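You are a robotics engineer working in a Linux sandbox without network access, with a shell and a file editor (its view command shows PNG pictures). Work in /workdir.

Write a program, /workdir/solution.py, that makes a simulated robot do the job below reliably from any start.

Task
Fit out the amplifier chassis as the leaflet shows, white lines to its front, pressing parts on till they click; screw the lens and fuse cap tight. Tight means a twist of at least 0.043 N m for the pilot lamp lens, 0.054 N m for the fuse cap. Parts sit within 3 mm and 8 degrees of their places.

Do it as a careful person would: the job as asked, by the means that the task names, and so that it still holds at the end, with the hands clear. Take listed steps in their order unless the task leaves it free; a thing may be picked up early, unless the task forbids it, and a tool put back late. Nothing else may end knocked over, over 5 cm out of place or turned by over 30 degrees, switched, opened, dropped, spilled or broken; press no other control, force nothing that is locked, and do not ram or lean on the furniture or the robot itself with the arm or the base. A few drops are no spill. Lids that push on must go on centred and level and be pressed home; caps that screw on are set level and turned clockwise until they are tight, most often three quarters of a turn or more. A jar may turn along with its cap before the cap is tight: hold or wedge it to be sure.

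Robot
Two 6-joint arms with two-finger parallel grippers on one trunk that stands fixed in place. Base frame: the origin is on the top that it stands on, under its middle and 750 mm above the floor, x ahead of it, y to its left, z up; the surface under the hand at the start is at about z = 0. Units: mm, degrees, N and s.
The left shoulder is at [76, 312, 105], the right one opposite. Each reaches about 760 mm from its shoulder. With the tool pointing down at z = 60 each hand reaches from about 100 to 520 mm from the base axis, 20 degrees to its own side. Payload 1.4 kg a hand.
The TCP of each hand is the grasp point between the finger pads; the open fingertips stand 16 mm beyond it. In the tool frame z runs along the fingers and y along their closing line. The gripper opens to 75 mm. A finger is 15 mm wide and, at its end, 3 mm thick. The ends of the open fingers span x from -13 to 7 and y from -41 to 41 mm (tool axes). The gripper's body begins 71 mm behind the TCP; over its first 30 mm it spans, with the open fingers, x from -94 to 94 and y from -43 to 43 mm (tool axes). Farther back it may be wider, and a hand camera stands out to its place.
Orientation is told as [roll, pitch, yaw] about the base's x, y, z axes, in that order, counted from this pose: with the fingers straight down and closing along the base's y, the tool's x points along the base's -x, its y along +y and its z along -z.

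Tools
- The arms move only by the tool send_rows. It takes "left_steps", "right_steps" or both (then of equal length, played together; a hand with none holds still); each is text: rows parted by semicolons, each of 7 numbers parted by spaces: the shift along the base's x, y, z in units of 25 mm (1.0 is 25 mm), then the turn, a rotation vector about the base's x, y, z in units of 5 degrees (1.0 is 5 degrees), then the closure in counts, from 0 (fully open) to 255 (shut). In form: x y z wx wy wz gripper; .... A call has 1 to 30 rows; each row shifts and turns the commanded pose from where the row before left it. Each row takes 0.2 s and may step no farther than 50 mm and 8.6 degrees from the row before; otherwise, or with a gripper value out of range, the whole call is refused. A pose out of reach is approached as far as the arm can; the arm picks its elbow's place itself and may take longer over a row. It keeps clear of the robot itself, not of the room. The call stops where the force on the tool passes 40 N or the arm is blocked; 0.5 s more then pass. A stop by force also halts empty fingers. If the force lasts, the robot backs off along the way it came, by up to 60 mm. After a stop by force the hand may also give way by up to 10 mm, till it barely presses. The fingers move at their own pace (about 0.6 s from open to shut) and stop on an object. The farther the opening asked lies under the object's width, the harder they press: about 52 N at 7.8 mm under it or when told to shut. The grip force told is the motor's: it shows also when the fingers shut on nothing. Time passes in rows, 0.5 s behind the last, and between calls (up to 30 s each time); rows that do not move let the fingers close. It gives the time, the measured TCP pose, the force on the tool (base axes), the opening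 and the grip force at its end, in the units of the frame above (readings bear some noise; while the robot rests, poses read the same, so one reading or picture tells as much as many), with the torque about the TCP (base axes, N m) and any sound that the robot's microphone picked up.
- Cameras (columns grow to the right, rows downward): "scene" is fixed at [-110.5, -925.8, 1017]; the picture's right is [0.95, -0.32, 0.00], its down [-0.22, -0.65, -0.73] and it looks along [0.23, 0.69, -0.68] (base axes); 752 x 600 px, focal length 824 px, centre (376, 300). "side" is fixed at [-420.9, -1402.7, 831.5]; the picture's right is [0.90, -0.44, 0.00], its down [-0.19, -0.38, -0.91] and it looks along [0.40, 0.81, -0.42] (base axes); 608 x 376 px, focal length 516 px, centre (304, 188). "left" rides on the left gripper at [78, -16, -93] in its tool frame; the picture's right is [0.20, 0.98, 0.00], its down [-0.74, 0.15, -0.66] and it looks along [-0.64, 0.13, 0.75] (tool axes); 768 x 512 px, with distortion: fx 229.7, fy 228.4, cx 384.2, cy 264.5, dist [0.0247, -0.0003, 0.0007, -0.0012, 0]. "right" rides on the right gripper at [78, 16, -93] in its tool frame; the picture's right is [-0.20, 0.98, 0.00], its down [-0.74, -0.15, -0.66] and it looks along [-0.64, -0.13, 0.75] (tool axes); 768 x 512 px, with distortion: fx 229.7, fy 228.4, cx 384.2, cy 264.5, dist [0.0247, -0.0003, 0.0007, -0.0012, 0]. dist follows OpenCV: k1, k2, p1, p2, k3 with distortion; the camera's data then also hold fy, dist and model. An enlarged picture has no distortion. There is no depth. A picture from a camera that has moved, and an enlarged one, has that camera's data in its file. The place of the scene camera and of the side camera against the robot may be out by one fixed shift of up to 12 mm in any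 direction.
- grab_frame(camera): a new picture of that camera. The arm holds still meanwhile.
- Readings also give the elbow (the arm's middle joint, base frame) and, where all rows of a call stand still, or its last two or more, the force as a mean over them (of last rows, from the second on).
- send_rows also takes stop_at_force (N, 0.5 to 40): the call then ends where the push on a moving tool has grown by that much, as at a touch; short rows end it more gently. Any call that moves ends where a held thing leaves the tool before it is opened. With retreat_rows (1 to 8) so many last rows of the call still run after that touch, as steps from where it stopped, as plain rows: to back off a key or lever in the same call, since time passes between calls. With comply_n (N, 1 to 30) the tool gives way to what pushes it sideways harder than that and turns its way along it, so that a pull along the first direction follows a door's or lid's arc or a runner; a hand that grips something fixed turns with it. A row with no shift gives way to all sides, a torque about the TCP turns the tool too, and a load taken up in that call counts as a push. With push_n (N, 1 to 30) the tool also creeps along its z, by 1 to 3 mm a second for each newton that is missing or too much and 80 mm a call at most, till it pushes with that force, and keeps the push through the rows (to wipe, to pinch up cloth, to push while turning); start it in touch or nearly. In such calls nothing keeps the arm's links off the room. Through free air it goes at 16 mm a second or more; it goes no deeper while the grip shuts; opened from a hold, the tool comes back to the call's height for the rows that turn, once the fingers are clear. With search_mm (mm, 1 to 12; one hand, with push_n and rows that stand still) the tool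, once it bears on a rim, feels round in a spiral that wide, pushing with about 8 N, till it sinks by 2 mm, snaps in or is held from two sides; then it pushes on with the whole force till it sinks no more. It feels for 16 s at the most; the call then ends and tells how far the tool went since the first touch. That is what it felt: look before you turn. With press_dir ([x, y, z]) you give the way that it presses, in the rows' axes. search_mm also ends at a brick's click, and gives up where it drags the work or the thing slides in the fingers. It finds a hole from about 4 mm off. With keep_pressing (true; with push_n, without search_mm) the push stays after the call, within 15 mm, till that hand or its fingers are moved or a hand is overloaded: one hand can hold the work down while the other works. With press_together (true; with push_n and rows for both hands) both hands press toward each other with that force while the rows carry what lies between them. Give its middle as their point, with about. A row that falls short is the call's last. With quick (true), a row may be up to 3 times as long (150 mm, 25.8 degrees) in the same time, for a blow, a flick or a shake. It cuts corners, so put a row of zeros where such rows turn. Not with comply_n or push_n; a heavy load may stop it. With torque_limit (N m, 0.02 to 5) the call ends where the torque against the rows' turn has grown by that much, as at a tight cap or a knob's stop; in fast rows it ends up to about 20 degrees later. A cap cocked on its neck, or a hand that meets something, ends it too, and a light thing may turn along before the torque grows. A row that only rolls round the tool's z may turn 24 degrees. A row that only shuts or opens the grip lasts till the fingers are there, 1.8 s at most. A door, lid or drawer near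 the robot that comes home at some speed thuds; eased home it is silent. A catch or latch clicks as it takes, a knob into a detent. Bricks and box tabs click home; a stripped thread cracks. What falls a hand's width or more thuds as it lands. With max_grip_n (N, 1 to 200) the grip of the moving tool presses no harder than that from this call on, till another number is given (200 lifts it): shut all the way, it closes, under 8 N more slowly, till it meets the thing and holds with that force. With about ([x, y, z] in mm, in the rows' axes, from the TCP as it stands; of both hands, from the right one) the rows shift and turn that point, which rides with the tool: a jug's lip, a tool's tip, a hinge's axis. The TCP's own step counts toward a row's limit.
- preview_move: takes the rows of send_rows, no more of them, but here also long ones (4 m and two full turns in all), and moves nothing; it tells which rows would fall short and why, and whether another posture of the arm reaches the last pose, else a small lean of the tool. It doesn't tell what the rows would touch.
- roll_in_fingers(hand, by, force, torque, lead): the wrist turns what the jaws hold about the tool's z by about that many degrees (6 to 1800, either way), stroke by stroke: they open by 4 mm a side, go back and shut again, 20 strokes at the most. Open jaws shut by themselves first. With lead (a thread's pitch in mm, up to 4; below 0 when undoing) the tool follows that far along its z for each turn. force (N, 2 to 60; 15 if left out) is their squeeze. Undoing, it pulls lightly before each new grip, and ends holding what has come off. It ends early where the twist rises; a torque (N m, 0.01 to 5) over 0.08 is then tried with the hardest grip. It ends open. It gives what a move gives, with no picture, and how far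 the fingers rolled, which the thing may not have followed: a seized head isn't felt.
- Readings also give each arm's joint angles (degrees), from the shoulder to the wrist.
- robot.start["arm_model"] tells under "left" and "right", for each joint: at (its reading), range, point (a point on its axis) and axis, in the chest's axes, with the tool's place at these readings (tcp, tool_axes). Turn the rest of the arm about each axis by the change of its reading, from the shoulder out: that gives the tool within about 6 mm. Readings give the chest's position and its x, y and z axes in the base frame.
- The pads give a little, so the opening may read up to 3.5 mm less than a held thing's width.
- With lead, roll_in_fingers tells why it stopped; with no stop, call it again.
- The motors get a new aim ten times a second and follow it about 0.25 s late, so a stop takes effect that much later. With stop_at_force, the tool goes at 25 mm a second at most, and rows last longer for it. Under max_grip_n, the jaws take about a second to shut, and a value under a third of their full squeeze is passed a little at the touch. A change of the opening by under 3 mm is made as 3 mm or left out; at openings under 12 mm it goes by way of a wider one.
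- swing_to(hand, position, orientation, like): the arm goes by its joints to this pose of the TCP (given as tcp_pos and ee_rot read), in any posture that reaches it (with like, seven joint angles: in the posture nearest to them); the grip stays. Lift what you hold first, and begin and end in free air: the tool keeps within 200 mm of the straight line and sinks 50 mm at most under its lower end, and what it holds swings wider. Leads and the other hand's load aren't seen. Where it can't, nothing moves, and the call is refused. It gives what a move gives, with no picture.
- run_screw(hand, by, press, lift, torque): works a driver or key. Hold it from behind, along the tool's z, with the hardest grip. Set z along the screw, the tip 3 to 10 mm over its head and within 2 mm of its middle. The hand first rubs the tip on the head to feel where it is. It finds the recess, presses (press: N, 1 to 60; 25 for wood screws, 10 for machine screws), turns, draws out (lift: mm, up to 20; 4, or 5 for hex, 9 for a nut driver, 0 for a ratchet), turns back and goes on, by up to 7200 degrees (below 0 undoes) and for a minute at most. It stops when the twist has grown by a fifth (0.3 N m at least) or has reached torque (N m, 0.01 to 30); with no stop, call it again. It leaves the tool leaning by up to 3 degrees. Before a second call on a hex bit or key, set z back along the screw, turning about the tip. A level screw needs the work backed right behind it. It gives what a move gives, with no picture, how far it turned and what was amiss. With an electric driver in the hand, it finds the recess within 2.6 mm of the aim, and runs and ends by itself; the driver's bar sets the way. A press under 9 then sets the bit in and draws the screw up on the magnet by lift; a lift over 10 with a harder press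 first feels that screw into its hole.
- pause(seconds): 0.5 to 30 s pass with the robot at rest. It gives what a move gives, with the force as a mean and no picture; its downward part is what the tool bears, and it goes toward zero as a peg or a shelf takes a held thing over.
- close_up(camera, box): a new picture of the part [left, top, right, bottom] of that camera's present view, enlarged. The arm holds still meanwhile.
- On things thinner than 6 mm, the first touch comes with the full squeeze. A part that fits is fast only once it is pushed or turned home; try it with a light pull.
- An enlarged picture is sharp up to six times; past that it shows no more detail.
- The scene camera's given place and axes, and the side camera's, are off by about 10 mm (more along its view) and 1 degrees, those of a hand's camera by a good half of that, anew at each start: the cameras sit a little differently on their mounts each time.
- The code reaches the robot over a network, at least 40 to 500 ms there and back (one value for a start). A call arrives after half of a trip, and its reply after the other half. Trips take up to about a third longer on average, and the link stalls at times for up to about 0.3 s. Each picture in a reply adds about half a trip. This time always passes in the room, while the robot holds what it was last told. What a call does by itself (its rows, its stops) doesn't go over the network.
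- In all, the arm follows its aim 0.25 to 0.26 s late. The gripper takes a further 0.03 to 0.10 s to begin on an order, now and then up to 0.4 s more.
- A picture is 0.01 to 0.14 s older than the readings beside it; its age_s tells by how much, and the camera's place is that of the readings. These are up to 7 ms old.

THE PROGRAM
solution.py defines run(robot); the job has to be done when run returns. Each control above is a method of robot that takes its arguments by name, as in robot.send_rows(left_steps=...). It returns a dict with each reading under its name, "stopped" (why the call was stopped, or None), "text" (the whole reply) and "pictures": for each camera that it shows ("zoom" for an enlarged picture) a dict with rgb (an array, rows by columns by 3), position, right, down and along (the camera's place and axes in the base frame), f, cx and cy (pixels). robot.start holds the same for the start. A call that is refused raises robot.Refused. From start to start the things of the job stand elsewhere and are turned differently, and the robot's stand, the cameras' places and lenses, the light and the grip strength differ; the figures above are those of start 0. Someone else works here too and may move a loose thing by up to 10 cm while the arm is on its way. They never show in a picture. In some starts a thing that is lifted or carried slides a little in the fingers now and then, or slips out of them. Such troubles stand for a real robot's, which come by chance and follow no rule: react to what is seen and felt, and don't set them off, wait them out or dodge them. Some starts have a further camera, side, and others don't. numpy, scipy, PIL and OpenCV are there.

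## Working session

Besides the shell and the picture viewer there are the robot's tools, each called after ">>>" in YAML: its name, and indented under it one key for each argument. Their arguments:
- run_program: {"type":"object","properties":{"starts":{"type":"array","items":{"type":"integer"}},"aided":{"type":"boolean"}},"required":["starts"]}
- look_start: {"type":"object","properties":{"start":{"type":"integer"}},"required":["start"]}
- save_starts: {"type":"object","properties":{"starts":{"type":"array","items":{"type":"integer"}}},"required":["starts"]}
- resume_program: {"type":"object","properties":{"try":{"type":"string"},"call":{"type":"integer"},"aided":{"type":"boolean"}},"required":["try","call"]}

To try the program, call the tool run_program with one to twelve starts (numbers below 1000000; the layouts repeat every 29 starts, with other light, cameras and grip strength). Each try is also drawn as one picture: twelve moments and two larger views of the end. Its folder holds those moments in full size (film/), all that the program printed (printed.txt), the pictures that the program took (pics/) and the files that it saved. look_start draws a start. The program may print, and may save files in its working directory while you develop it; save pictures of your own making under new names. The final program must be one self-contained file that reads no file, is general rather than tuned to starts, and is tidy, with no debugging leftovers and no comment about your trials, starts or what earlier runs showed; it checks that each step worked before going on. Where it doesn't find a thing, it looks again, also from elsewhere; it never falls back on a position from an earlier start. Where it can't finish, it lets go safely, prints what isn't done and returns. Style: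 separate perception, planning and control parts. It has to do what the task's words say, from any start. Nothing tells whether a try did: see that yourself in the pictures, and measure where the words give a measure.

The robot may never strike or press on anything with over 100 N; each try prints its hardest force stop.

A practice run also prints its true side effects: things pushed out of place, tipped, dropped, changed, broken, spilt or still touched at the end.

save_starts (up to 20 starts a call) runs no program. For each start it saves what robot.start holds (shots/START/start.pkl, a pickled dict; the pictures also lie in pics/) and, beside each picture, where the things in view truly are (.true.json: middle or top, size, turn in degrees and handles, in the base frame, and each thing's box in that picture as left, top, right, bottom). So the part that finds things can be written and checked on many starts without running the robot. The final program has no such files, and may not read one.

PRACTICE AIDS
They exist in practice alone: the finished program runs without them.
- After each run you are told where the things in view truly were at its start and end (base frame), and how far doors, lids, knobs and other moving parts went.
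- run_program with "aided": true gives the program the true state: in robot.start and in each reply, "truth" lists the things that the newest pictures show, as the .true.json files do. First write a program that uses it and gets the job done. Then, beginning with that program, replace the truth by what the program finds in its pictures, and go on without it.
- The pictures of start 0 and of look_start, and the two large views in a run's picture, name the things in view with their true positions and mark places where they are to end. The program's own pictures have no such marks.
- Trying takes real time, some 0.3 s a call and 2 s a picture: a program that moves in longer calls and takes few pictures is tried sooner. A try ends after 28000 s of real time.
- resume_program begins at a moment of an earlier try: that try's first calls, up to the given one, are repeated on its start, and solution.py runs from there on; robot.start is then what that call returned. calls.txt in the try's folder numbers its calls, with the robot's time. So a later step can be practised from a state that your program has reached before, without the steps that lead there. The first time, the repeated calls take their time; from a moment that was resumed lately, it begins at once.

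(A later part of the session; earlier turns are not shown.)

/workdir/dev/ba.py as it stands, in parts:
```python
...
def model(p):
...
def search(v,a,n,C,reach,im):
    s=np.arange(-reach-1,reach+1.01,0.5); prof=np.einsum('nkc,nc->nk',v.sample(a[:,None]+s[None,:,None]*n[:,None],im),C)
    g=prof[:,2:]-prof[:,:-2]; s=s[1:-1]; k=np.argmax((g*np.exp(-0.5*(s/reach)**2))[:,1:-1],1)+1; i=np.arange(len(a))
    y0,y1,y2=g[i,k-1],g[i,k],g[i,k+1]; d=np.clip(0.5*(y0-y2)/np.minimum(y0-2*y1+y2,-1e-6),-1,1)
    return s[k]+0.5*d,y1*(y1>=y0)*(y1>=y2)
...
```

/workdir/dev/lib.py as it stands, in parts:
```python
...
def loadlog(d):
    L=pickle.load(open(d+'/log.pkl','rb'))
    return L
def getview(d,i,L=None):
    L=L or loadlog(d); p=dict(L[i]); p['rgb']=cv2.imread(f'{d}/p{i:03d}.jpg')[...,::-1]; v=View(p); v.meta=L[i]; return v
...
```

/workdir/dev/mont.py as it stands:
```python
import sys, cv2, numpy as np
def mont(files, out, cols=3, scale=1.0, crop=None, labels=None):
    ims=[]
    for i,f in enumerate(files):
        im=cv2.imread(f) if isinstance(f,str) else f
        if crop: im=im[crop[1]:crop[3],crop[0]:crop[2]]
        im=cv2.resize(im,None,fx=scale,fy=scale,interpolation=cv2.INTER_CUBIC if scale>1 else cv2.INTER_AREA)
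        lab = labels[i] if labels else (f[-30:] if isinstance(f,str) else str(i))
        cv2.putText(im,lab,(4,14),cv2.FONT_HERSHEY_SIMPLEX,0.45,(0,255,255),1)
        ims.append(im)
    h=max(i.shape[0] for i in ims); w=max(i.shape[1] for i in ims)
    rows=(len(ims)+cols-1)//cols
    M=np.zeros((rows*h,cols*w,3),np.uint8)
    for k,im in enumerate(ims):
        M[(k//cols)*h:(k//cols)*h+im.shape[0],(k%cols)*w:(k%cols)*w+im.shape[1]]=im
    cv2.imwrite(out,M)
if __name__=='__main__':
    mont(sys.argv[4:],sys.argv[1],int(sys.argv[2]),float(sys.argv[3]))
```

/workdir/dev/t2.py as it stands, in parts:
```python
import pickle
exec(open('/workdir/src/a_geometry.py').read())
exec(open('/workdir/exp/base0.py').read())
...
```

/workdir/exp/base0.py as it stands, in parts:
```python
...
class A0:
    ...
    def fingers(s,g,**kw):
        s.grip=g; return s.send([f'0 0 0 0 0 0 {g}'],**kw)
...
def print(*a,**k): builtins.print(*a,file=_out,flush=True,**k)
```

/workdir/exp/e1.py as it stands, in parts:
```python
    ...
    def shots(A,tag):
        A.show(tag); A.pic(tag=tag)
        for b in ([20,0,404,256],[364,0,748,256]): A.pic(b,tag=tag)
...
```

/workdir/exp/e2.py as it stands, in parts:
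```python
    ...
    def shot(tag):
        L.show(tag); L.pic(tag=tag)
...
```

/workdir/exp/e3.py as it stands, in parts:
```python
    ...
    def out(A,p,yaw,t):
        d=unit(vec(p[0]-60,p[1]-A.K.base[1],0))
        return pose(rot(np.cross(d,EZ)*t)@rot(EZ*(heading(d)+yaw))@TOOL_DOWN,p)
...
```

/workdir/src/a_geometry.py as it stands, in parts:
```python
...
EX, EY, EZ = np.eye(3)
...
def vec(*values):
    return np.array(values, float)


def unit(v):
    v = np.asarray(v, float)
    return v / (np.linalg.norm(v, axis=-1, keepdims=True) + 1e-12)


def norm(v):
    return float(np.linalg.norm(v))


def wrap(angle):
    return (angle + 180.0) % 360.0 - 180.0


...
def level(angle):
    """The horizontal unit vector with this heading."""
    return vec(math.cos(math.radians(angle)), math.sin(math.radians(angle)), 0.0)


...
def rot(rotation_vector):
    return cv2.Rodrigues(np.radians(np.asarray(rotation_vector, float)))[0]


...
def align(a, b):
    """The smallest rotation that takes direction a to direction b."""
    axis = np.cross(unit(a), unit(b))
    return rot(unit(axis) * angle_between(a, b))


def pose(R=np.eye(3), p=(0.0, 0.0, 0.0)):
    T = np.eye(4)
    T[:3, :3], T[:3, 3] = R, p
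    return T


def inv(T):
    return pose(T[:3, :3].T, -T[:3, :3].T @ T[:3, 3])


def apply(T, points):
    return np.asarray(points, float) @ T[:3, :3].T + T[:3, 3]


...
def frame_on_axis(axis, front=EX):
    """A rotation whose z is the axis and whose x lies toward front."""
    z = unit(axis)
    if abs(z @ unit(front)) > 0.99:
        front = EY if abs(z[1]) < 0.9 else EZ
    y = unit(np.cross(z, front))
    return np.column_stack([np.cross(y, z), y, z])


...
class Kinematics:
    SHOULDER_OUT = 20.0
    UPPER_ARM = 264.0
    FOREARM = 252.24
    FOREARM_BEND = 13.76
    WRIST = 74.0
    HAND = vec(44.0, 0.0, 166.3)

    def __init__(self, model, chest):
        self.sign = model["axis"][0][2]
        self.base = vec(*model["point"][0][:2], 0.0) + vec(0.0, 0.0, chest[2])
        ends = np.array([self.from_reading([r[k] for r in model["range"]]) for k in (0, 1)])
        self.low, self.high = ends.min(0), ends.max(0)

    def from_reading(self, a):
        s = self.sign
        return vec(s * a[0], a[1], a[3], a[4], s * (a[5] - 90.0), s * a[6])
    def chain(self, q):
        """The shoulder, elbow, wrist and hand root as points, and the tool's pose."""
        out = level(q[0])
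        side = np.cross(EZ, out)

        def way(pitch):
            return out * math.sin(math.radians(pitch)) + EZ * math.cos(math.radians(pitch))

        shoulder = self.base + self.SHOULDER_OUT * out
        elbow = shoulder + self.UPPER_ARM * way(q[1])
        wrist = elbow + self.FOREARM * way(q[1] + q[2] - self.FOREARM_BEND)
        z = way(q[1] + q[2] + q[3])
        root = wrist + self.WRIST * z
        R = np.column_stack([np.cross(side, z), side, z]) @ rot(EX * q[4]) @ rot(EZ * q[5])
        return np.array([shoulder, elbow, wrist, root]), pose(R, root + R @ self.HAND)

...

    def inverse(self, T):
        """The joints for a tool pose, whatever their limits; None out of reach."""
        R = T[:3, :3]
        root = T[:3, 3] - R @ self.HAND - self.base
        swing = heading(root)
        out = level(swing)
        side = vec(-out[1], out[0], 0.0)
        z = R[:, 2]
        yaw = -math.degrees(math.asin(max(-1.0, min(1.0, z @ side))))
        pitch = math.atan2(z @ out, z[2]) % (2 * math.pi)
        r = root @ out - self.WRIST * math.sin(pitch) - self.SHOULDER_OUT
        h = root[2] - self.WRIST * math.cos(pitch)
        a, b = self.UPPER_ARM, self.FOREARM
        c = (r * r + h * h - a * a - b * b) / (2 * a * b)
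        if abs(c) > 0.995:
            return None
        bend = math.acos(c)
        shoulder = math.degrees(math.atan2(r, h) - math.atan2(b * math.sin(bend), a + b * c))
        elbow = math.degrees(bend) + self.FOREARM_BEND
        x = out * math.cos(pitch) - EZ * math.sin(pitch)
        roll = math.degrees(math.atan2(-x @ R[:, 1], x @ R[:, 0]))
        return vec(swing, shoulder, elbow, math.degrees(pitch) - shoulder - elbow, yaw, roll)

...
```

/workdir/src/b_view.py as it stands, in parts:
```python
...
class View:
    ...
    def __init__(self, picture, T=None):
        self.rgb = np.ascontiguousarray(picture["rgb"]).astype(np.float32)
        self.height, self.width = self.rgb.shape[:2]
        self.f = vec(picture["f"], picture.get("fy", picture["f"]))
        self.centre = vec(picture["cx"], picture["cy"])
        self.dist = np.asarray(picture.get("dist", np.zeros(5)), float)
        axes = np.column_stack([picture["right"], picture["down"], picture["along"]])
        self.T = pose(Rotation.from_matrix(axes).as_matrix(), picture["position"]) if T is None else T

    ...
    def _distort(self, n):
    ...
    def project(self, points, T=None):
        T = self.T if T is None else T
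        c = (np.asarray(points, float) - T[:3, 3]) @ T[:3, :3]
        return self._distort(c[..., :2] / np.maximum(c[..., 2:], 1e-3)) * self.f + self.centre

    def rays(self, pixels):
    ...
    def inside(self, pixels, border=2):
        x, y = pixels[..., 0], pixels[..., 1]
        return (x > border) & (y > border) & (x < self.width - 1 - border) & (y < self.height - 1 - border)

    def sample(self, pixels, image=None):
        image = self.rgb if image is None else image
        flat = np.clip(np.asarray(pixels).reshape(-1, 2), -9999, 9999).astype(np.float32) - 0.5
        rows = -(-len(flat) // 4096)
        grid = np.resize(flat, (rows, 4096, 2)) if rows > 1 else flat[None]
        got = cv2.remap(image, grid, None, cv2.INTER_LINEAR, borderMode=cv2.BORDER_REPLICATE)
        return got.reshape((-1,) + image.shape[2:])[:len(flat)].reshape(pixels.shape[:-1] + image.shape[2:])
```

View /workdir/v/m1.png

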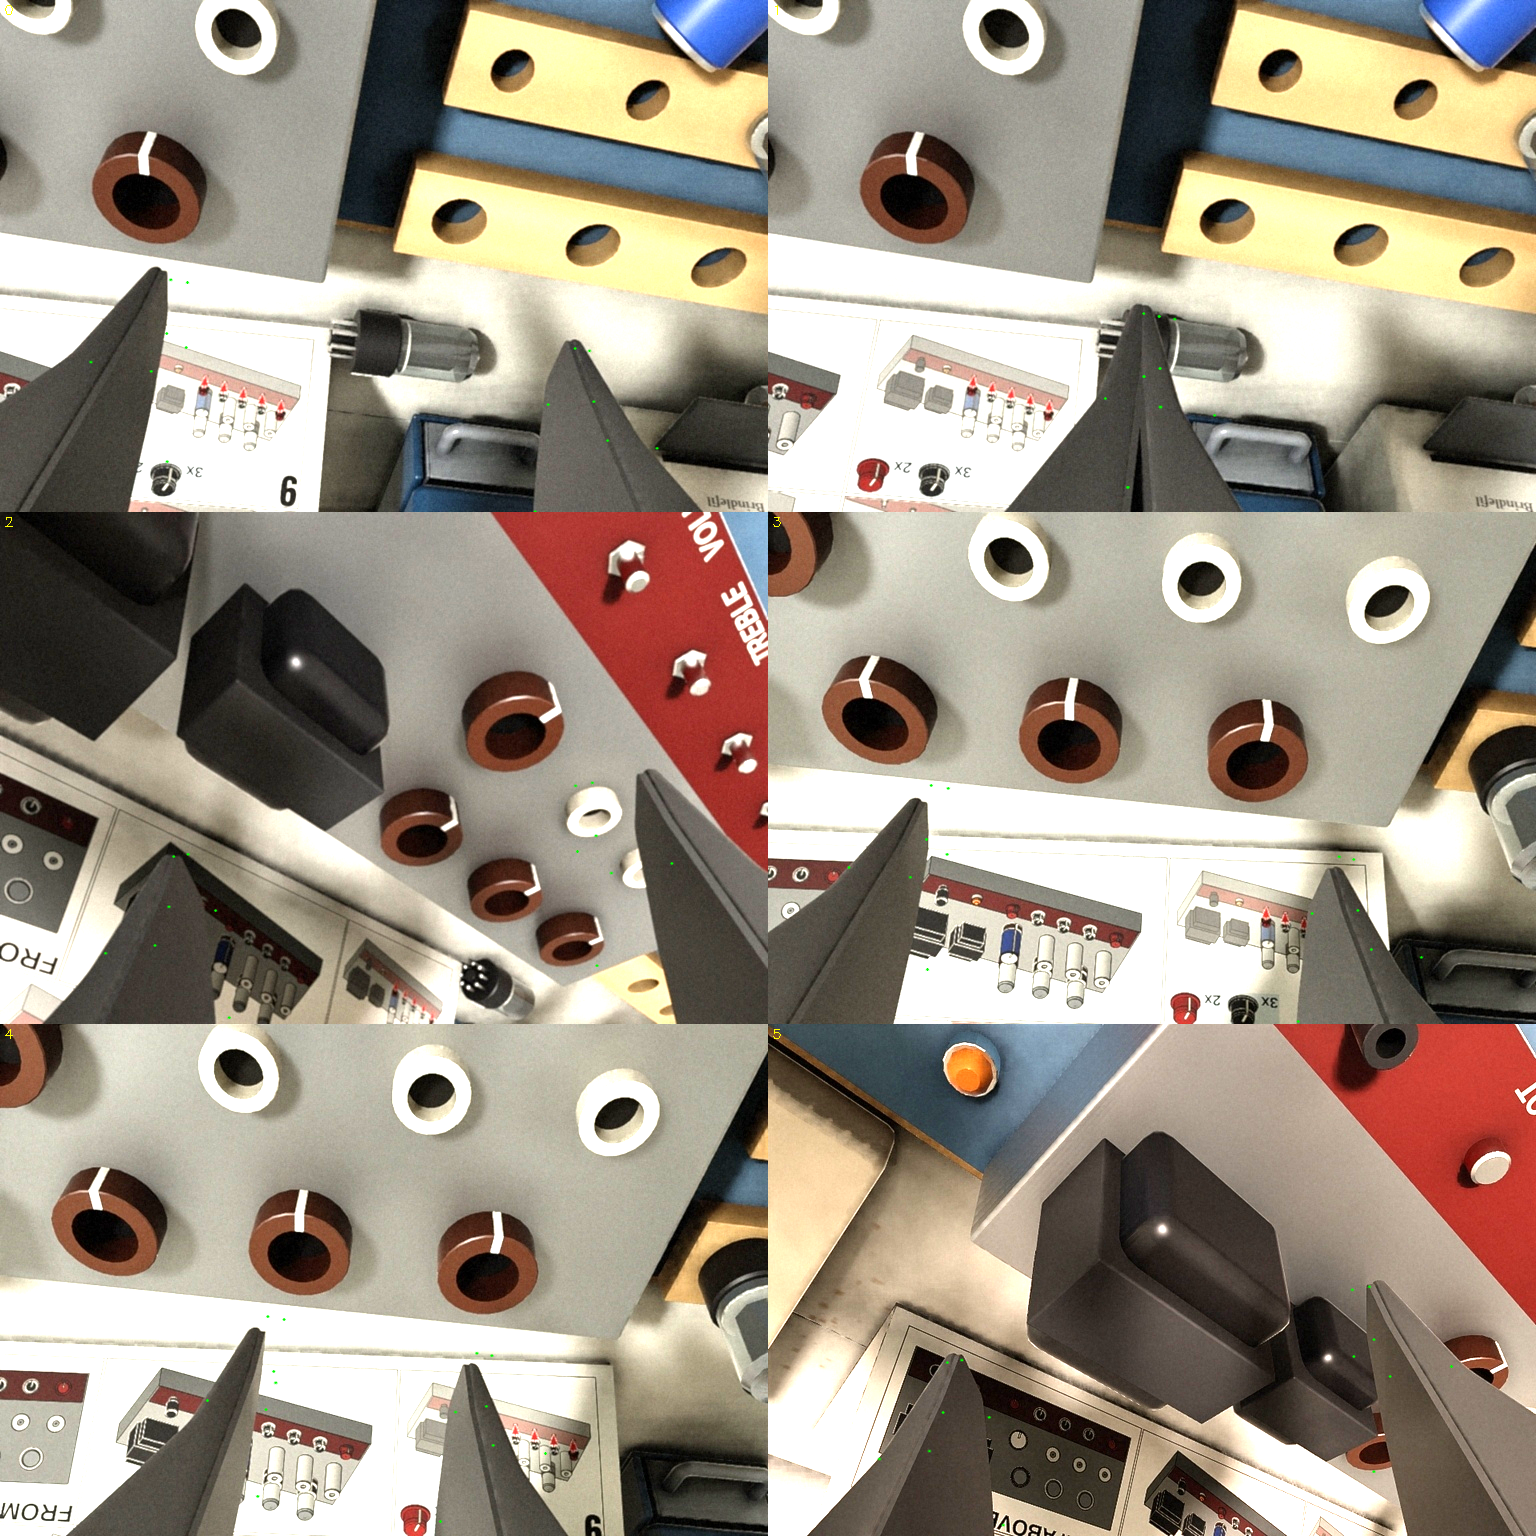

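```bash
cd /workdir; cat > src/a2_bench.py <<'E'


# ======================================================================================
# The workplace. All places are in the bench frame: its origin is on the table under the
# middle of the chassis, x points to the chassis's back, y to its left and z up. Where the
# bench stands against the robot is found anew at each start.
# ======================================================================================

MAT_TOP, CHASSIS_TOP = 9.0, 59.0
MAT = (-125.0, 92.0, -456.0, 456.0)
CHASSIS = (-85.0, 85.0, -200.0, 200.0)
STRIP = (-83.4, -37.6, -197.0, 197.0)
BIG_RACK, BIG_RACK_TOP = (52.0, 92.0, 228.0, 449.0), 24.6
SMALL_RACK, SMALL_RACK_TOP = (-4.8, 27.2, 232.0, 372.0), 21.2
BIG_HOLES = [vec(72.1, 251.0 + 58.0 * i, BIG_RACK_TOP) for i in range(4)]
SMALL_HOLES = [vec(11.2, 252.0 + 50.0 * i, SMALL_RACK_TOP) for i in range(3)]
FUSE_STAND = vec(-42.4, 247.4, 21.0)
OCTAL_SOCKETS = [vec(51, 140, 73), vec(51, 78, 73), vec(51, 16, 73), vec(-5, -4, 73)]
NOVAL_SOCKETS = [vec(-3, 165, 67.2), vec(-3, 113, 67.2), vec(-3, 61, 67.2)]
SHAFTS = [vec(-59, 165 - 48 * i, 72) for i in range(5)]
PILOT_STUD = vec(-59, -95, 68)
FUSE_HOLDER = vec(-59, -160, 79)


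class Solid:
    """A box or, if round, a cylinder along its z; T is the pose of its middle."""

    def __init__(self, T, half, round=False):
        self.T, self.half, self.round = T, vec(*half), round


def block(outline, top, bottom=-50.0):
    x0, x1, y0, y1 = outline
    middle = ((x0 + x1) / 2, (y0 + y1) / 2, (top + bottom) / 2)
    return Solid(pose(p=middle), ((x1 - x0) / 2, (y1 - y0) / 2, (top - bottom) / 2))


def rod(a, b, radius):
    return Solid(pose(frame_on_axis(b - a), (a + b) / 2), (radius, radius, norm(b - a) / 2), True)


def post(top, radius):
    return rod(top * (1, 1, 0), top, radius)


def fixtures():
    solids = [block((-900, 900, -1200, 1200), 0.0), block(MAT, MAT_TOP), block(CHASSIS, CHASSIS_TOP),
              block(BIG_RACK, BIG_RACK_TOP), block(SMALL_RACK, SMALL_RACK_TOP),
              block((14, 72, -100, -40), 110.0), block((5, 80, -192, -110), 128.0),
              post(FUSE_STAND, 16.0), post(PILOT_STUD, 6.0), post(FUSE_HOLDER, 6.7)]
    solids += [post(p, 16.3) for p in OCTAL_SOCKETS] + [post(p, 10.6) for p in NOVAL_SOCKETS]
    return solids + [post(p, 3.2) for p in SHAFTS]


class Room:
    """A set of solids that tells distances and lines of sight."""

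    def __init__(self, solids):
        self.solids = list(solids)
        inverse = np.array([inv(s.T) for s in self.solids])
        self.R = inverse[:, :3, :3].transpose(2, 1, 0).reshape(3, -1)
        self.p = inverse[:, :3, 3].T
        self.half = np.array([s.half for s in self.solids]).T
        self.round = np.array([s.round for s in self.solids])

    def _local(self, points):
        return (points @ self.R).reshape(len(points), 3, -1) + self.p

    def distances(self, points):
        """The signed distance of each point (rows) from each solid (columns)."""
        c = np.abs(self._local(points))
        x = np.where(self.round, np.hypot(c[:, 0], c[:, 1]), c[:, 0]) - self.half[0]
        y = np.where(self.round, x, c[:, 1] - self.half[1])
        z = c[:, 2] - self.half[2]
        outside = np.maximum(x, 0) ** 2 + np.maximum(y, 0) ** 2 * ~self.round + np.maximum(z, 0) ** 2
        return np.sqrt(outside) + np.minimum(np.maximum(np.maximum(x, y), z), 0)

    def hides(self, eye, points):
        """Whether a solid stands between the eye and each point."""
        a = self._local(points)
        d = self._local(eye[None]) - a + 1e-9
        half = np.maximum(self.half - 1.0, 0.1)
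        half[:2] *= np.where(self.round, 0.9, 1.0)
        t0, t1 = (-half - a) / d, (half - a) / d
        enter, leave = np.minimum(t0, t1).max(1), np.maximum(t0, t1).min(1)
        return ((enter < leave) & (leave > 0) & (enter < 1)).any(1)
E
cat > src/c_register.py <<'E'


# ======================================================================================
# Perception: where a camera stands, from the edges of the chassis, the racks and the mat
# ======================================================================================

BRIGHTER = unit(vec(1, 1, 1))


class Edges:
    """Points on edges, each with its tangent and the change of colour across it."""

    def __init__(self, points, tangents, colours):
        self.points, self.tangents = points, unit(tangents)
        self.colours = np.broadcast_to(unit(colours), points.shape)

    def __len__(self):
        return len(self.points)

    def __getitem__(self, chosen):
        return Edges(self.points[chosen], self.tangents[chosen], self.colours[chosen])

    @staticmethod
    def joined(parts):
        return Edges(*[np.concatenate([getattr(e, name) for e in parts]) for name in ("points", "tangents", "colours")])

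    @staticmethod
    def circle(centre, radius, outward, count=20):
        a = np.linspace(0, 2 * math.pi, count, endpoint=False)
        u = np.column_stack([np.cos(a), np.sin(a), 0 * a])
        return Edges(centre + radius * u, np.cross(EZ, u), outward)

    @staticmethod
    def line(corners, rightward, spacing):
        parts = []
        for a, b in zip(corners[:-1], corners[1:]):
            count = max(1, round(norm(b - a) / spacing))
            points = a + np.outer((np.arange(count) + 0.5) / count, b - a)
            parts.append(Edges(points, np.tile(b - a, (count, 1)), rightward))
        return Edges.joined(parts)

    @staticmethod
    def rectangle(outline, z, outward, spacing):
        x0, x1, y0, y1 = outline
        corners = [vec(x, y, z) for x, y in ((x0, y0), (x1, y0), (x1, y1), (x0, y1), (x0, y0))]
        return Edges.line(corners, outward, spacing)

    def in_picture(self, view, T=None):
        """The edges' pixels and their normals there."""
        pixels = view.project(self.points, T)
        t = unit(view.project(self.points + 0.1 * self.tangents, T) - pixels)
        return pixels, np.column_stack([-t[:, 1], t[:, 0]])


def bench_edges():
    wood = vec(1, 0.7, 0.3)
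    parts = [Edges.rectangle(STRIP, CHASSIS_TOP + 0.4, vec(-0.6, 1, 1), 7),
             Edges.rectangle(MAT, MAT_TOP, vec(1, 0.3, -0.8), 9),
             Edges.rectangle(BIG_RACK, BIG_RACK_TOP + 0.3, -wood, 8),
             Edges.rectangle(SMALL_RACK, SMALL_RACK_TOP + 0.3, -wood, 7),
             Edges.circle(FUSE_HOLDER + 0.3 * EZ, 3.6, BRIGHTER, 10),
             Edges.circle(FUSE_HOLDER + 0.3 * EZ, 6.7, vec(1, 0.1, 0.1), 12)]
    ends = Edges.rectangle(CHASSIS, CHASSIS_TOP + 0.4, -BRIGHTER, 8)
    parts.append(ends[np.abs(ends.tangents[:, 0]) > 0.5])
    for p in OCTAL_SOCKETS:
        parts += [Edges.circle(p + 0.3 * EZ, 10.2, vec(1, 0.6, 0.5)), Edges.circle(p + 0.3 * EZ, 16.3, vec(0, 1, 1))]
    for p in NOVAL_SOCKETS:
        parts += [Edges.circle(p + 0.3 * EZ, 6.5, BRIGHTER, 16), Edges.circle(p + 0.3 * EZ, 10.6, -BRIGHTER, 16)]
    parts += [Edges.circle(p + 0.3 * EZ, 11.0, BRIGHTER, 16) for p in BIG_HOLES]
    parts += [Edges.circle(p + 0.3 * EZ, 7.3, BRIGHTER, 14) for p in SMALL_HOLES]
    return Edges.joined(parts)


def nudged(T, change):
    """T shifted by the first three numbers and turned about its own axes by the last three."""
    return pose(T[:3, :3] @ rot(change[3:]), T[:3, 3] + change[:3])


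def nudge_between(A, B):
    return np.concatenate([B[:3, 3] - A[:3, 3], cv2.Rodrigues(A[:3, :3].T @ B[:3, :3])[0].ravel() * 180 / math.pi])


def project_nudged(view, points, changes):
    """The pixels of the points for many small changes of the camera's pose."""
    R = view.T[:3, :3] @ Rotation.from_rotvec(changes[:, 3:], degrees=True).as_matrix()
    return view.pixels_of((points - view.eye - changes[:, None, :3]) @ R)


def best_guess(score, spread, first=2000, rounds=6):
    """The vector near zero that scores best, by drawing ever closer round the best so far.

    spread is a square root of the covariance to begin with."""
    random = np.random.default_rng(0)
    guesses = random.normal(size=(first, len(spread))) @ spread.T
    for step in range(rounds + 1):
        scores = score(guesses)
        best = guesses[np.argsort(-scores)[:20]]
        noise = random.normal(size=(400, len(spread))) @ spread.T * 0.55 ** (step + 1)
        guesses = np.concatenate([best, best[random.integers(0, 20, 400)] + noise])
    return best[0], float(scores.max())


def slopes(view, blur):
    """The picture's relative change per pixel along its rows and its columns, as six channels."""
    smooth = cv2.GaussianBlur(view.rgb, (0, 0), blur) + 12.0
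    return [cv2.Sobel(smooth, -1, dx, 1 - dx) / (8 * smooth) for dx in (1, 0)]


def edge_strength(view, gradient, pixels, normals, colours):
    across = view.sample(pixels, gradient[0]) * normals[:, :1] + view.sample(pixels, gradient[1]) * normals[:, 1:]
    return np.sum(across * colours, -1) * view.inside(pixels)


def nearest_edges(view, pixels, normals, colours, reach):
    """How far along each normal the edge truly lies, and how strong it is."""
    steps = np.arange(-reach - 1.5, reach + 1.51, 0.5)
    profile = view.sample(pixels[:, None] + steps[:, None] * normals[:, None], view.smooth)
    profile = np.einsum("nkc,nc->nk", profile, colours / (profile.mean(1) + 12.0))
    slope, steps = profile[:, 2:] - profile[:, :-2], steps[1:-1]
    k = np.argmax((slope * np.exp(-0.5 * (steps / reach) ** 2))[:, 1:-1], 1) + 1
    before, peak, after = (slope[np.arange(len(k)), k + d] for d in (-1, 0, 1))
    between = np.clip(0.5 * (before - after) / np.minimum(before - 2 * peak + after, -1e-6), -1, 1)
    return steps[k] + 0.5 * between, peak * (peak >= before) * (peak >= after)


def edges_in_sight(view, edges, room):
    rise = unit(view.eye - edges.points)[:, 2]
    edges = edges[view.shows(edges.points, 4) & (rise > 0.45)]
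    return edges[~room.hides(view.eye, edges.points)] if len(edges) else edges


def search_colours(view, spread):
    """Moves the camera to where the red strip and the blue mat fit the picture best."""
    grid = np.stack(np.meshgrid(np.arange(10.0, view.width, 13), np.arange(4.0, 200, 7)), -1).reshape(-1, 2)
    r, g, b = np.log(view.sample(grid, view.smooth) + 8.0).T
    red, blue = np.clip((r - g - 0.35) * 4, -1, 1), np.clip((b - r - 0.22) * 5, -1, 1)
    rays = view.rays(grid) @ view.T[:3, :3]

    def score(changes):
        d = rays @ (view.T[:3, :3] @ Rotation.from_rotvec(changes[:, 3:], degrees=True).as_matrix()).transpose(0, 2, 1)
        eye = view.eye + changes[:, None, :3]

        def hits(outline, z):
            p = eye + d * ((z - eye[..., 2:]) / np.minimum(d[..., 2:], -0.05))
            return (p[..., 0] > outline[0]) & (p[..., 0] < outline[1]) & (p[..., 1] > outline[2]) & (p[..., 1] < outline[3])

        mat = hits(MAT, MAT_TOP) & ~hits(CHASSIS, CHASSIS_TOP) & ~hits(CHASSIS, MAT_TOP)
        mat &= ~hits(BIG_RACK, BIG_RACK_TOP) & ~hits(SMALL_RACK, SMALL_RACK_TOP)
        return (2 * hits(STRIP, CHASSIS_TOP) @ red + mat @ blue) / len(grid)

    view.T = nudged(view.T, best_guess(score, spread, 3000, 7)[0])


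def search_edges(view, edges, spread):
    """Moves the camera to where the edges fit the picture best."""
    gradient, normals = slopes(view, 1.8), edges.in_picture(view)[1]

    def score(changes):
        strength = edge_strength(view, gradient, project_nudged(view, edges.points, changes), normals, edges.colours)
        return np.tanh(strength / 0.08).mean(1)

    view.T = nudged(view.T, best_guess(score, spread)[0])


def fit_edges(view, edges, covariance, reaches):
    """Refines the camera's pose, starting from one with this covariance.

    Gives the information that the picture holds about the pose, and the share of edges that fit."""
    start, change, prior = view.T, np.zeros(6), np.linalg.inv(covariance)
    for reach in reaches:
        pixels, normals = edges.in_picture(view)
        offset, strength = nearest_edges(view, pixels, normals, edges.colours, reach)
        J = np.sum((project_nudged(view, edges.points, 0.01 * np.eye(6)) - pixels) * normals, -1).T / 0.01
        step = np.zeros(6)
        for _ in range(6):
            weight = (strength > 0.06) / (1 + ((offset - J @ step) / (reach / 5)) ** 2) / 0.7 ** 2
            information = J.T @ (J * weight[:, None])
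            step = np.linalg.solve(information + prior, J.T @ (weight * offset) - prior @ change)
        change += step
        view.T = nudged(start, change)
    return information, float(np.mean((strength > 0.06) & (np.abs(offset - J @ step) < 0.8)))


# ======================================================================================
# Perception: where each hand truly is. The joints' zeros, their sag, the arm's foot and the
# camera's mount are all a little off; pictures of the bench and of the fingertips tell how.
# ======================================================================================

CAMERA_AT = vec(78.0, 0.0, -93.0)
FINGERTIP = vec(7.0, 1.0, 16.0)


class Shot:
    """What is known of a hand picture: the joints, and the lens's pose on the tool as told."""

    def __init__(self, joints, play, lens):
        self.joints, self.play, self.lens = joints, play, lens
        self.T = self.weight = None


class ArmModel:
    """Takes joint readings to the true poses of the tool and its camera in the bench frame."""

    ZERO, SAG, PLAY, FOOT, MOUNT = slice(0, 6), slice(6, 12), 12, slice(13, 19), slice(19, 25)
    SPREAD = vec(2, 2, 2, 2.5, 2.5, 4, 0.01, 0.15, 0.2, 0.5, 0.8, 0.8, 0.15, 40, 100, 5, 0.8, 0.8, 3, 4, 4, 4, 0.6, 0.6, 0.6)
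    SCATTER = np.diag(vec(0.3, 0.3, 0.3, 0.08, 0.08, 0.08) ** 2)

    def __init__(self, kinematics, bench):
        self.kinematics, self.bench = kinematics, bench
        self.x, self.covariance = np.zeros(len(self.SPREAD)), np.diag(self.SPREAD ** 2)
        self.shots, self.tips = [], []

    def _foot(self, x):
        base = self.kinematics.base
        return pose(rot(x[self.FOOT][3:]), base - self.bench + x[self.FOOT][:3]) @ pose(p=-base)

    def _mount(self, x):
        return nudged(pose(p=CAMERA_AT), x[self.MOUNT]) @ pose(p=-CAMERA_AT)

    def _errors(self, q, play, x):
        errors = x[self.ZERO] + x[self.SAG] * self.kinematics.loads(q)
        errors[0] -= x[self.PLAY] * play
        return errors

    def chain(self, q, play=0.0, x=None):
        x = self.x if x is None else x
        points, T = self.kinematics.chain(q + self._errors(q, play, x))
        foot = self._foot(x)
        return apply(foot, points), foot @ T

    def tool(self, q, play=0.0):
        return self.chain(q, play)[1]

    def joints(self, T, play=0.0):
        """The readings at which the tool truly has this pose; None out of reach."""
        q = self.kinematics.inverse(inv(self._foot(self.x)) @ T)
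        return None if q is None else q - self._errors(q - self.x[self.ZERO], play, self.x)

    def camera(self, shot, x=None):
        x = self.x if x is None else x
        return self.chain(shot.joints, shot.play, x)[1] @ self._mount(x) @ shot.lens

    def doubt(self, shot):
        """The covariance of the camera's pose as it is reckoned from the joints."""
        T = self.camera(shot)
        J = np.array([nudge_between(T, self.camera(shot, self.x + 0.01 * e)) for e in np.eye(len(self.x))]).T / 0.01
        return J @ self.covariance @ J.T + self.SCATTER

    def learn_view(self, shot, T, information):
        shot.T = T
        shot.weight = np.linalg.cholesky(np.linalg.inv(np.linalg.inv(information + 1e-4 * np.eye(6)) + self.SCATTER)).T
        self.shots.append(shot)
        self._fit()

    def learn_tips(self, lens, directions, points):
        """Takes the directions, in the lens's axes, in which these points of the tool were seen."""
        self.tips = [(lens, d, p) for d, p in zip(directions, points)]
        self._fit()

    def _misfit(self, x):
        parts = [s.weight @ nudge_between(s.T, self.camera(s, x)) for s in self.shots]
        for lens, direction, point in self.tips:
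            parts.append((unit(apply(inv(self._mount(x) @ lens), point)) - direction) / 0.0015)
        return np.concatenate(parts)

    def _fit(self):
        prior = np.diag(self.SPREAD ** -2.0)
        for _ in range(4):
            misfit = self._misfit(self.x)
            J = np.array([self._misfit(self.x + 0.01 * e) - misfit for e in np.eye(len(self.x))]).T / 0.01
            step = np.zeros(len(self.x))
            for _ in range(5):
                weight = 1 / np.sqrt(1 + ((misfit + J @ step) / 2) ** 2)
                self.covariance = np.linalg.inv(J.T @ (J * weight[:, None]) + prior)
                step = -self.covariance @ (J.T @ (weight * misfit) + prior @ self.x)
            self.x = self.x + step
            if np.abs(step / self.SPREAD).max() < 0.1:
                break


def locate_camera(model, shot, view, edges, room):
    """Finds the camera's pose from the bench's edges and lets the arm's model learn from it."""
    doubt = model.doubt(shot)
    view.T = model.camera(shot)
    if math.sqrt(doubt[1, 1]) > 30:
        search_colours(view, np.linalg.cholesky(doubt))
        doubt = np.diag(vec(3, 3, 4, 1, 1, 1) ** 2)
    seen = edges_in_sight(view, edges, room)
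    if len(seen) < 40:
        return False
    middle = seen.points.mean(0)[None]
    sway = project_nudged(view, middle, np.linalg.cholesky(doubt).T) - view.project(middle)
    if norm(sway) > 2.0:
        search_edges(view, seen, 1.5 * np.linalg.cholesky(doubt))
        seen = edges_in_sight(view, edges, room)
    information, share = fit_edges(view, seen, 25 * doubt, (4, 3, 2, 2))
    view.share, view.count = share, len(seen)
    if share < 0.45 or share * len(seen) < 40:
        view.T = model.camera(shot)
        return False
    model.learn_view(shot, view.T, information)
    view.T = model.camera(shot)
    fit_edges(view, seen, 4 * model.SCATTER, (2, 2))
    return True
E
python3 - <<'E'
import re
s=open('/workdir/src/a_geometry.py').read()
s=s.replace('''    def inverse(self, T):''','''    def loads(self, q):
        """The lever, in units of 100 mm, that the hand's weight has about each joint."""
        (shoulder, elbow, wrist, root), T = self.chain(q)
        side = level(q[0] + 90.0)
        axes = np.array([EZ, side, side, side, cross(side, unit(root - wrist)), T[:3, 2]])
        arms = apply(T, self.HAND_WEIGHT_AT) - np.array([shoulder, shoulder, elbow, wrist, root, root])
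        return (arms[:, 0] * axes[:, 1] - arms[:, 1] * axes[:, 0]) / 100.0

    def inverse(self, T):''')
s=s.replace("    HAND = vec(44.0, 0.0, 166.3)\n","    HAND = vec(44.0, 0.0, 166.3)\n    HAND_WEIGHT_AT = vec(-35.0, 0.0, -95.0)\n")
s=s.replace("side = np.cross(EZ, out)","side = vec(-out[1], out[0], 0.0)").replace("np.cross(side, z)","cross(side, z)")
s=s.replace('''def wrap(angle):''','''def cross(a, b):
    return vec(a[1] * b[2] - a[2] * b[1], a[2] * b[0] - a[0] * b[2], a[0] * b[1] - a[1] * b[0])


def wrap(angle):''')
s=s.replace("np.cross(unit(a), unit(b))","cross(unit(a), unit(b))").replace("np.cross(z, front)","cross(z, front)").replace("np.cross(y, z)","cross(y, z)")
open('/workdir/src/a_geometry.py','w').write(s)
s=open('/workdir/src/b_view.py').read()
s=s.replace('''        c = (np.asarray(points, float) - T[:3, 3]) @ T[:3, :3]
        return self._distort(c[..., :2] / np.maximum(c[..., 2:], 1e-3)) * self.f + self.centre
''','''        return self.pixels_of((np.asarray(points, float) - T[:3, 3]) @ T[:3, :3])

    def pixels_of(self, c):
        """The pixels of points given in the camera's own axes."""
        return self._distort(c[..., :2] / np.maximum(c[..., 2:], 1e-3)) * self.f + self.centre

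    def shows(self, points, border=2):
        """Whether the points lie in the picture, and clear of the hand's own fingers."""
        c = (np.asarray(points, float) - self.eye) @ self.T[:3, :3]
        return self.inside(self.pixels_of(c), border) & (c[..., 2] > 20) & (c @ self.past_fingers > 0)
''')
s=s.replace("        self.height, self.width","        self.smooth = cv2.GaussianBlur(self.rgb, (0, 0), 0.7)\n        self.past_fingers = EZ\n        self.height, self.width")
open('/workdir/src/b_view.py','w').write(s)
E
git init -q . 2>/dev/null; mv src/a_geometry.py src/a1_geometry.py
cat > dev/t11.py <<'E'
exec(open('/workdir/dev/lib.py').read())
st=pickle.load(open('shots/0/start.pkl','rb'))
E=bench_edges(); room=Room(fixtures())
def shot_of(v,K,prev):
    T=v.meta['T']; q=K.inverse(T); lens=inv(T)@v.T
    v.past_fingers=lens[:3,:3].T@vec(1,0,0.62)
    return Shot(q,np.tanh((q[0]-prev[0])/0.5) if prev is not None else 0,lens)
for d,arm,idx in [(f'runs/007_start{s}','left',range(0,20)) for s in (0,6,10,22)]+[(f'runs/006_start{s}','right',list(range(59,37,-3))) for s in (0,6,7,18)]:
    K=Kinematics(st['arm_model'][arm],[0,0,105]); M=ArmModel(K,vec(259,125,0)); L=loadlog(d); prev=None
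    print(d)
    for i in idx:
        v=getview(d,i,L); s=shot_of(v,K,prev); prev=s.joints; t=time.time(); T0=M.camera(s); sd=np.sqrt(np.diag(M.doubt(s))); v.share=v.count=0
        ok=locate_camera(M,s,v,E,room)
        if i<8 or i>37 or not ok or i>16: print(i,ok,v.count,round(v.share,2),nudge_between(T0,v.T),sd[[0,1,2]],round(time.time()-t,1))
    print(M.x)
E
python3 dev/t11.py
```

```text
runs/007_start0
0 False 195 0.11 [0. 0. 0. 0. 0. 0.] [ 41.39 101.7   15.11] 1.8
1 False 129 0.37 [0. 0. 0. 0. 0. 0.] [ 41.53 100.68  11.34] 1.6
2 True 231 0.77 [ 9.58 23.91  5.02  2.79 -0.58  1.39] [ 41.32 100.68  11.54] 1.6
3 True 434 0.71 [-1.68  4.34  3.06 -0.14 -0.11  0.2 ] [6.04 6.81 4.23] 0.3
4 True 291 0.68 [-4.17 -0.57 -0.81  0.24 -0.72 -1.26] [3.72 2.33 1.14] 0.2
5 True 253 0.77 [ 1.58  0.68  0.13  0.82  0.1  -0.24] [1.78 2.92 1.79] 0.2
6 True 502 0.78 [-0.73 -0.13 -0.44 -0.07  0.14 -0.16] [0.62 0.69 0.53] 0.1
7 True 455 0.72 [ 0.48 -0.07 -0.33  0.03 -0.1  -0.12] [0.51 0.54 0.43] 0.1
17 True 275 0.75 [ 0.01 -0.25 -0.11 -0.12  0.08 -0.03] [0.37 0.48 0.35] 0.1
18 True 340 0.78 [ 0.41 -0.19 -0.01 -0.13  0.05  0.08] [0.48 0.35 0.44] 0.2
19 True 265 0.71 [ 0.35 -0.33 -0.16  0.08 -0.07  0.05] [0.38 0.35 0.32] 0.1
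[-0.2   0.08  0.05  2.59 -2.27  0.05  0.    0.01  0.07  0.18  0.77  0.51  0.11 12.32 23.36 -3.87 -0.27 -0.99 -0.46 -2.06  3.15  0.57  0.11 -0.24 -0.15]
runs/007_start6
0 True 312 0.74 [ -7.75 -66.03  -2.88   0.94  -5.37   2.96] [ 41.8  100.84  11.14] 1.9
1 True 238 0.63 [18.13 -3.46  5.47  1.78 -1.04 -0.29] [10.93  9.86  5.07] 0.2
2 True 551 0.66 [-1.6   3.17  0.44 -0.48  0.19  0.19] [3.45 2.18 1.3 ] 0.4
3 True 234 0.55 [-0.99  0.18  0.91  0.54  0.03 -0.07] [1.67 2.2  0.83] 0.2
4 True 242 0.71 [-0.09 -1.04  0.02 -0.16 -0.14 -0.01] [0.68 0.78 0.6 ] 0.1
5 True 530 0.7 [ 0.25 -0.02  0.3   0.12  0.01 -0.19] [0.51 0.67 0.48] 0.1
6 True 481 0.7 [ 0.47 -0.24 -0.13  0.15 -0.08 -0.09] [0.51 0.41 0.41] 0.1
7 True 298 0.63 [0.67 0.8  0.09 0.18 0.   0.07] [0.52 0.62 0.45] 0.1
17 True 355 0.58 [ 0.54  0.06 -0.27 -0.13 -0.12  0.1 ] [0.43 0.34 0.42] 0.2
18 True 269 0.66 [-0.28 -0.22  0.36 -0.03 -0.05 -0.07] [0.35 0.34 0.32] 0.1
19 True 349 0.73 [ 0.11 -0.93 -0.19 -0.08  0.    0.1 ] [0.41 0.4  0.35] 0.2
[  0.03   0.14   0.36   1.53   0.54   6.11   0.     0.14   0.03   0.47   0.63   0.44   0.09   7.69 -78.12  -1.28  -0.16  -1.22   0.07   0.9    4.34   2.97   0.56  -0.48
  -0.07]
runs/007_start10
0 False 190 0.08 [0. 0. 0. 0. 0. 0.] [ 41.39 101.7   15.11] 1.8
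1 False 131 0.28 [0. 0. 0. 0. 0. 0.] [ 41.51 100.67  11.35] 1.5
2 True 232 0.77 [ 2.9  25.41  1.56  1.36 -1.87  2.28] [ 41.29 100.69  11.5 ] 1.5
3 True 429 0.72 [ 4.02 -2.87  1.92 -0.03  0.29  0.38] [6.14 6.92 4.21] 0.3
4 True 293 0.63 [-0.89 -0.22  0.26  0.34 -0.08 -0.44] [3.77 2.31 1.06] 0.2
5 True 257 0.72 [-0.14 -1.33  0.19  0.34 -0.48 -0.42] [1.8  2.84 1.81] 0.2
6 True 489 0.74 [-0.58  0.65 -0.89 -0.13 -0.09 -0.26] [0.61 0.71 0.52] 0.1
7 True 473 0.74 [ 0.64  0.17 -0.48 -0.01 -0.15 -0.15] [0.52 0.55 0.44] 0.1
17 True 277 0.79 [ 0.01  0.11 -0.5  -0.03  0.01 -0.  ] [0.36 0.47 0.35] 0.1
18 True 344 0.71 [ 0.75 -0.02 -0.08 -0.13  0.01  0.09] [0.48 0.36 0.44] 0.2
19 True 285 0.72 [ 0.22 -0.01 -0.14  0.06 -0.07 -0.05] [0.37 0.35 0.32] 0.1
[-0.11  0.19 -0.38  1.92 -0.68  1.77  0.    0.13  0.04  0.4   0.86  0.98  0.09  6.63 25.86 -2.39  0.1  -1.11 -0.25 -2.56 -3.08  2.49 -0.04 -0.22  0.19]
runs/007_start22
0 True 291 0.8 [-16.24 -68.83  -2.64  -2.14  -2.28  -0.57] [ 41.79 100.84  11.09] 1.9
1 True 260 0.71 [11.54  5.5   6.49  0.87  0.18 -0.04] [10.97  9.81  5.08] 0.2
2 True 561 0.72 [-3.31 -1.15 -1.41 -0.03  0.21  0.72] [3.37 2.2  1.33] 0.4
3 True 210 0.71 [ 2.15  0.5   0.11 -0.06 -0.28 -0.24] [1.66 2.23 0.83] 0.2
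4 True 249 0.77 [-0.08 -0.38 -0.01  0.03 -0.21  0.06] [0.67 0.75 0.6 ] 0.1
5 True 523 0.75 [ 0.23 -0.7   0.21 -0.01 -0.03  0.02] [0.5  0.64 0.46] 0.1
6 True 447 0.73 [ 0.91 -0.07 -0.11  0.01 -0.09 -0.02] [0.51 0.42 0.41] 0.1
7 True 309 0.63 [ 0.91  0.04  0.33  0.29 -0.    0.21] [0.53 0.62 0.44] 0.1
17 True 349 0.67 [ 0.6  -0.12  0.12 -0.11 -0.04  0.09] [0.44 0.35 0.43] 0.2
18 True 285 0.83 [ 0.36 -0.57 -0.32 -0.04 -0.14 -0.  ] [0.34 0.34 0.32] 0.1
19 True 402 0.67 [-0.14 -0.45 -0.42 -0.11  0.11  0.02] [0.4  0.4  0.35] 0.2
[  0.14   0.36   0.05  -1.11   1.11   1.51   0.     0.11  -0.08   0.23   0.56   1.12   0.07  -5.85 -73.28  -1.36   0.16  -1.27   0.31   8.28   2.97  -0.51   0.3   -0.35
  -0.11]
runs/006_start0
59 True 123 0.59 [  7.52  33.26 -14.51  -0.96   1.93  -0.24] [ 43.64 100.92  13.16] 1.7
56 True 162 0.6 [-15.3   10.32  -1.08   0.17   0.16   0.18] [5.58 6.   2.58] 0.1
53 True 99 0.74 [9.05 1.   2.68 0.01 0.87 0.44] [7.19 1.89 3.15] 0.1
50 True 53 0.85 [-3.43 -0.24 -0.99 -0.31  0.08  0.18] [1.4  0.82 0.81] 0.0
47 True 167 0.8 [-0.65 -0.06 -0.76 -0.27 -0.19  0.21] [0.68 1.05 0.53] 0.1
44 True 131 0.66 [-0.18  0.6   0.05 -0.18  0.15 -0.21] [0.77 0.93 0.58] 0.1
41 False 0 0 [0. 0. 0. 0. 0. 0.] [0.83 0.78 0.52] 0.0
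38 False 56 0.66 [0. 0. 0. 0. 0. 0.] [0.97 1.54 0.76] 0.0
[ -0.04   0.08   0.64  -2.18  -2.07  -1.52   0.     0.09  -0.06  -0.     0.61   0.28   0.05  -4.58  24.25  -8.15  -0.72  -0.82  -0.09 -10.16  -5.74   2.79  -0.16  -0.22
   0.24]
runs/006_start6
59 True 142 0.82 [ -3.34 -67.94  -2.89   0.4   -3.89   0.38] [ 43.65 100.92  13.19] 1.5
56 False 49 0.71 [0. 0. 0. 0. 0. 0.] [5.52 5.84 2.47] 0.0
53 True 61 0.84 [ 4.13 -8.98  1.94  0.8   0.33  0.4 ] [10.64  7.19  4.09] 0.1
50 True 55 0.82 [ 2.47  3.3   0.12 -0.27 -0.11  0.27] [3.81 3.3  2.41] 0.1
47 True 142 0.73 [ 0.72  0.56  0.21  0.07 -0.09  0.15] [1.32 0.94 0.58] 0.0
44 True 60 0.75 [-1.12 -0.43  0.09 -0.03  0.28  0.17] [1.1  1.15 0.6 ] 0.1
41 False 42 0.69 [0. 0. 0. 0. 0. 0.] [1.14 1.31 0.75] 0.0
38 False 0 0 [0. 0. 0. 0. 0. 0.] [1.69 1.71 0.85] 0.0
[  0.08   0.94   0.01   0.45   1.3    3.27   0.     0.12   0.01   0.     0.32   0.15   0.05  -0.18 -76.01  -3.08   0.25  -1.59   0.18  -4.78  -2.62   0.08   0.08   0.15
   0.2 ]
runs/006_start7
59 False 268 0.26 [0. 0. 0. 0. 0. 0.] [ 43.64 100.92  13.16] 1.6
56 True 213 0.54 [-5.12 72.38  0.64  0.67 -1.51  1.04] [ 42.94 101.85  16.37] 1.5
53 True 101 0.71 [-3.33  5.55  3.66  0.06  0.9   0.41] [10.8   9.06  4.06] 0.1
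50 True 63 0.9 [ 3.28  0.02 -0.09 -0.14 -0.1  -0.03] [3.22 1.52 1.35] 0.1
47 True 181 0.78 [-0.7  -0.12 -0.79 -0.15 -0.02  0.03] [1.03 1.38 0.64] 0.0
44 True 166 0.65 [ 0.42  0.62 -0.43  0.03  0.06  0.16] [0.86 1.14 0.61] 0.1
41 False 40 0.65 [0. 0. 0. 0. 0. 0.] [0.84 0.83 0.56] 0.0
38 False 59 0.63 [0. 0. 0. 0. 0. 0.] [1.17 1.41 0.84] 0.0
[ 0.05  0.17 -0.21 -0.16 -0.36  2.04  0.    0.06 -0.02  0.02  0.03  0.11  0.12 -1.24 73.68 -1.42 -0.44 -1.27  0.11  3.14 -0.31 -0.51 -0.12 -0.11  0.06]
runs/006_start18
59 True 135 0.79 [  6.84 -30.99  -2.82   2.64  -1.21  -1.94] [ 43.62 100.92  13.18] 1.6
56 False 59 0.64 [0. 0. 0. 0. 0. 0.] [5.55 5.92 2.38] 0.0
53 True 66 0.83 [-3.9   1.26 -0.07 -0.03  0.27  0.29] [10.66  7.18  3.99] 0.1
50 True 51 0.78 [ 1.45  1.1  -1.33 -0.54 -0.18  0.17] [3.66 3.28 2.14] 0.1
47 True 143 0.82 [ 0.23  0.3  -0.22 -0.07 -0.12  0.16] [1.19 0.95 0.54] 0.0
44 True 97 0.76 [-0.15  1.19 -0.08  0.22  0.11  0.01] [0.98 0.97 0.56] 0.1
41 False 52 0.73 [0. 0. 0. 0. 0. 0.] [1.06 1.17 0.61] 0.0
38 True 48 0.88 [ 0.33  0.18 -0.1  -0.04 -0.01 -0.09] [1.28 1.64 0.82] 0.0
[  0.1   -0.14   0.58   2.7    0.76  -0.16   0.     0.1   -0.     0.07   0.25   0.18   0.04  12.   -23.26  -5.58  -0.17  -0.97   0.23  -0.18  -2.5   -0.02   0.05  -0.16
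   0.12]
```

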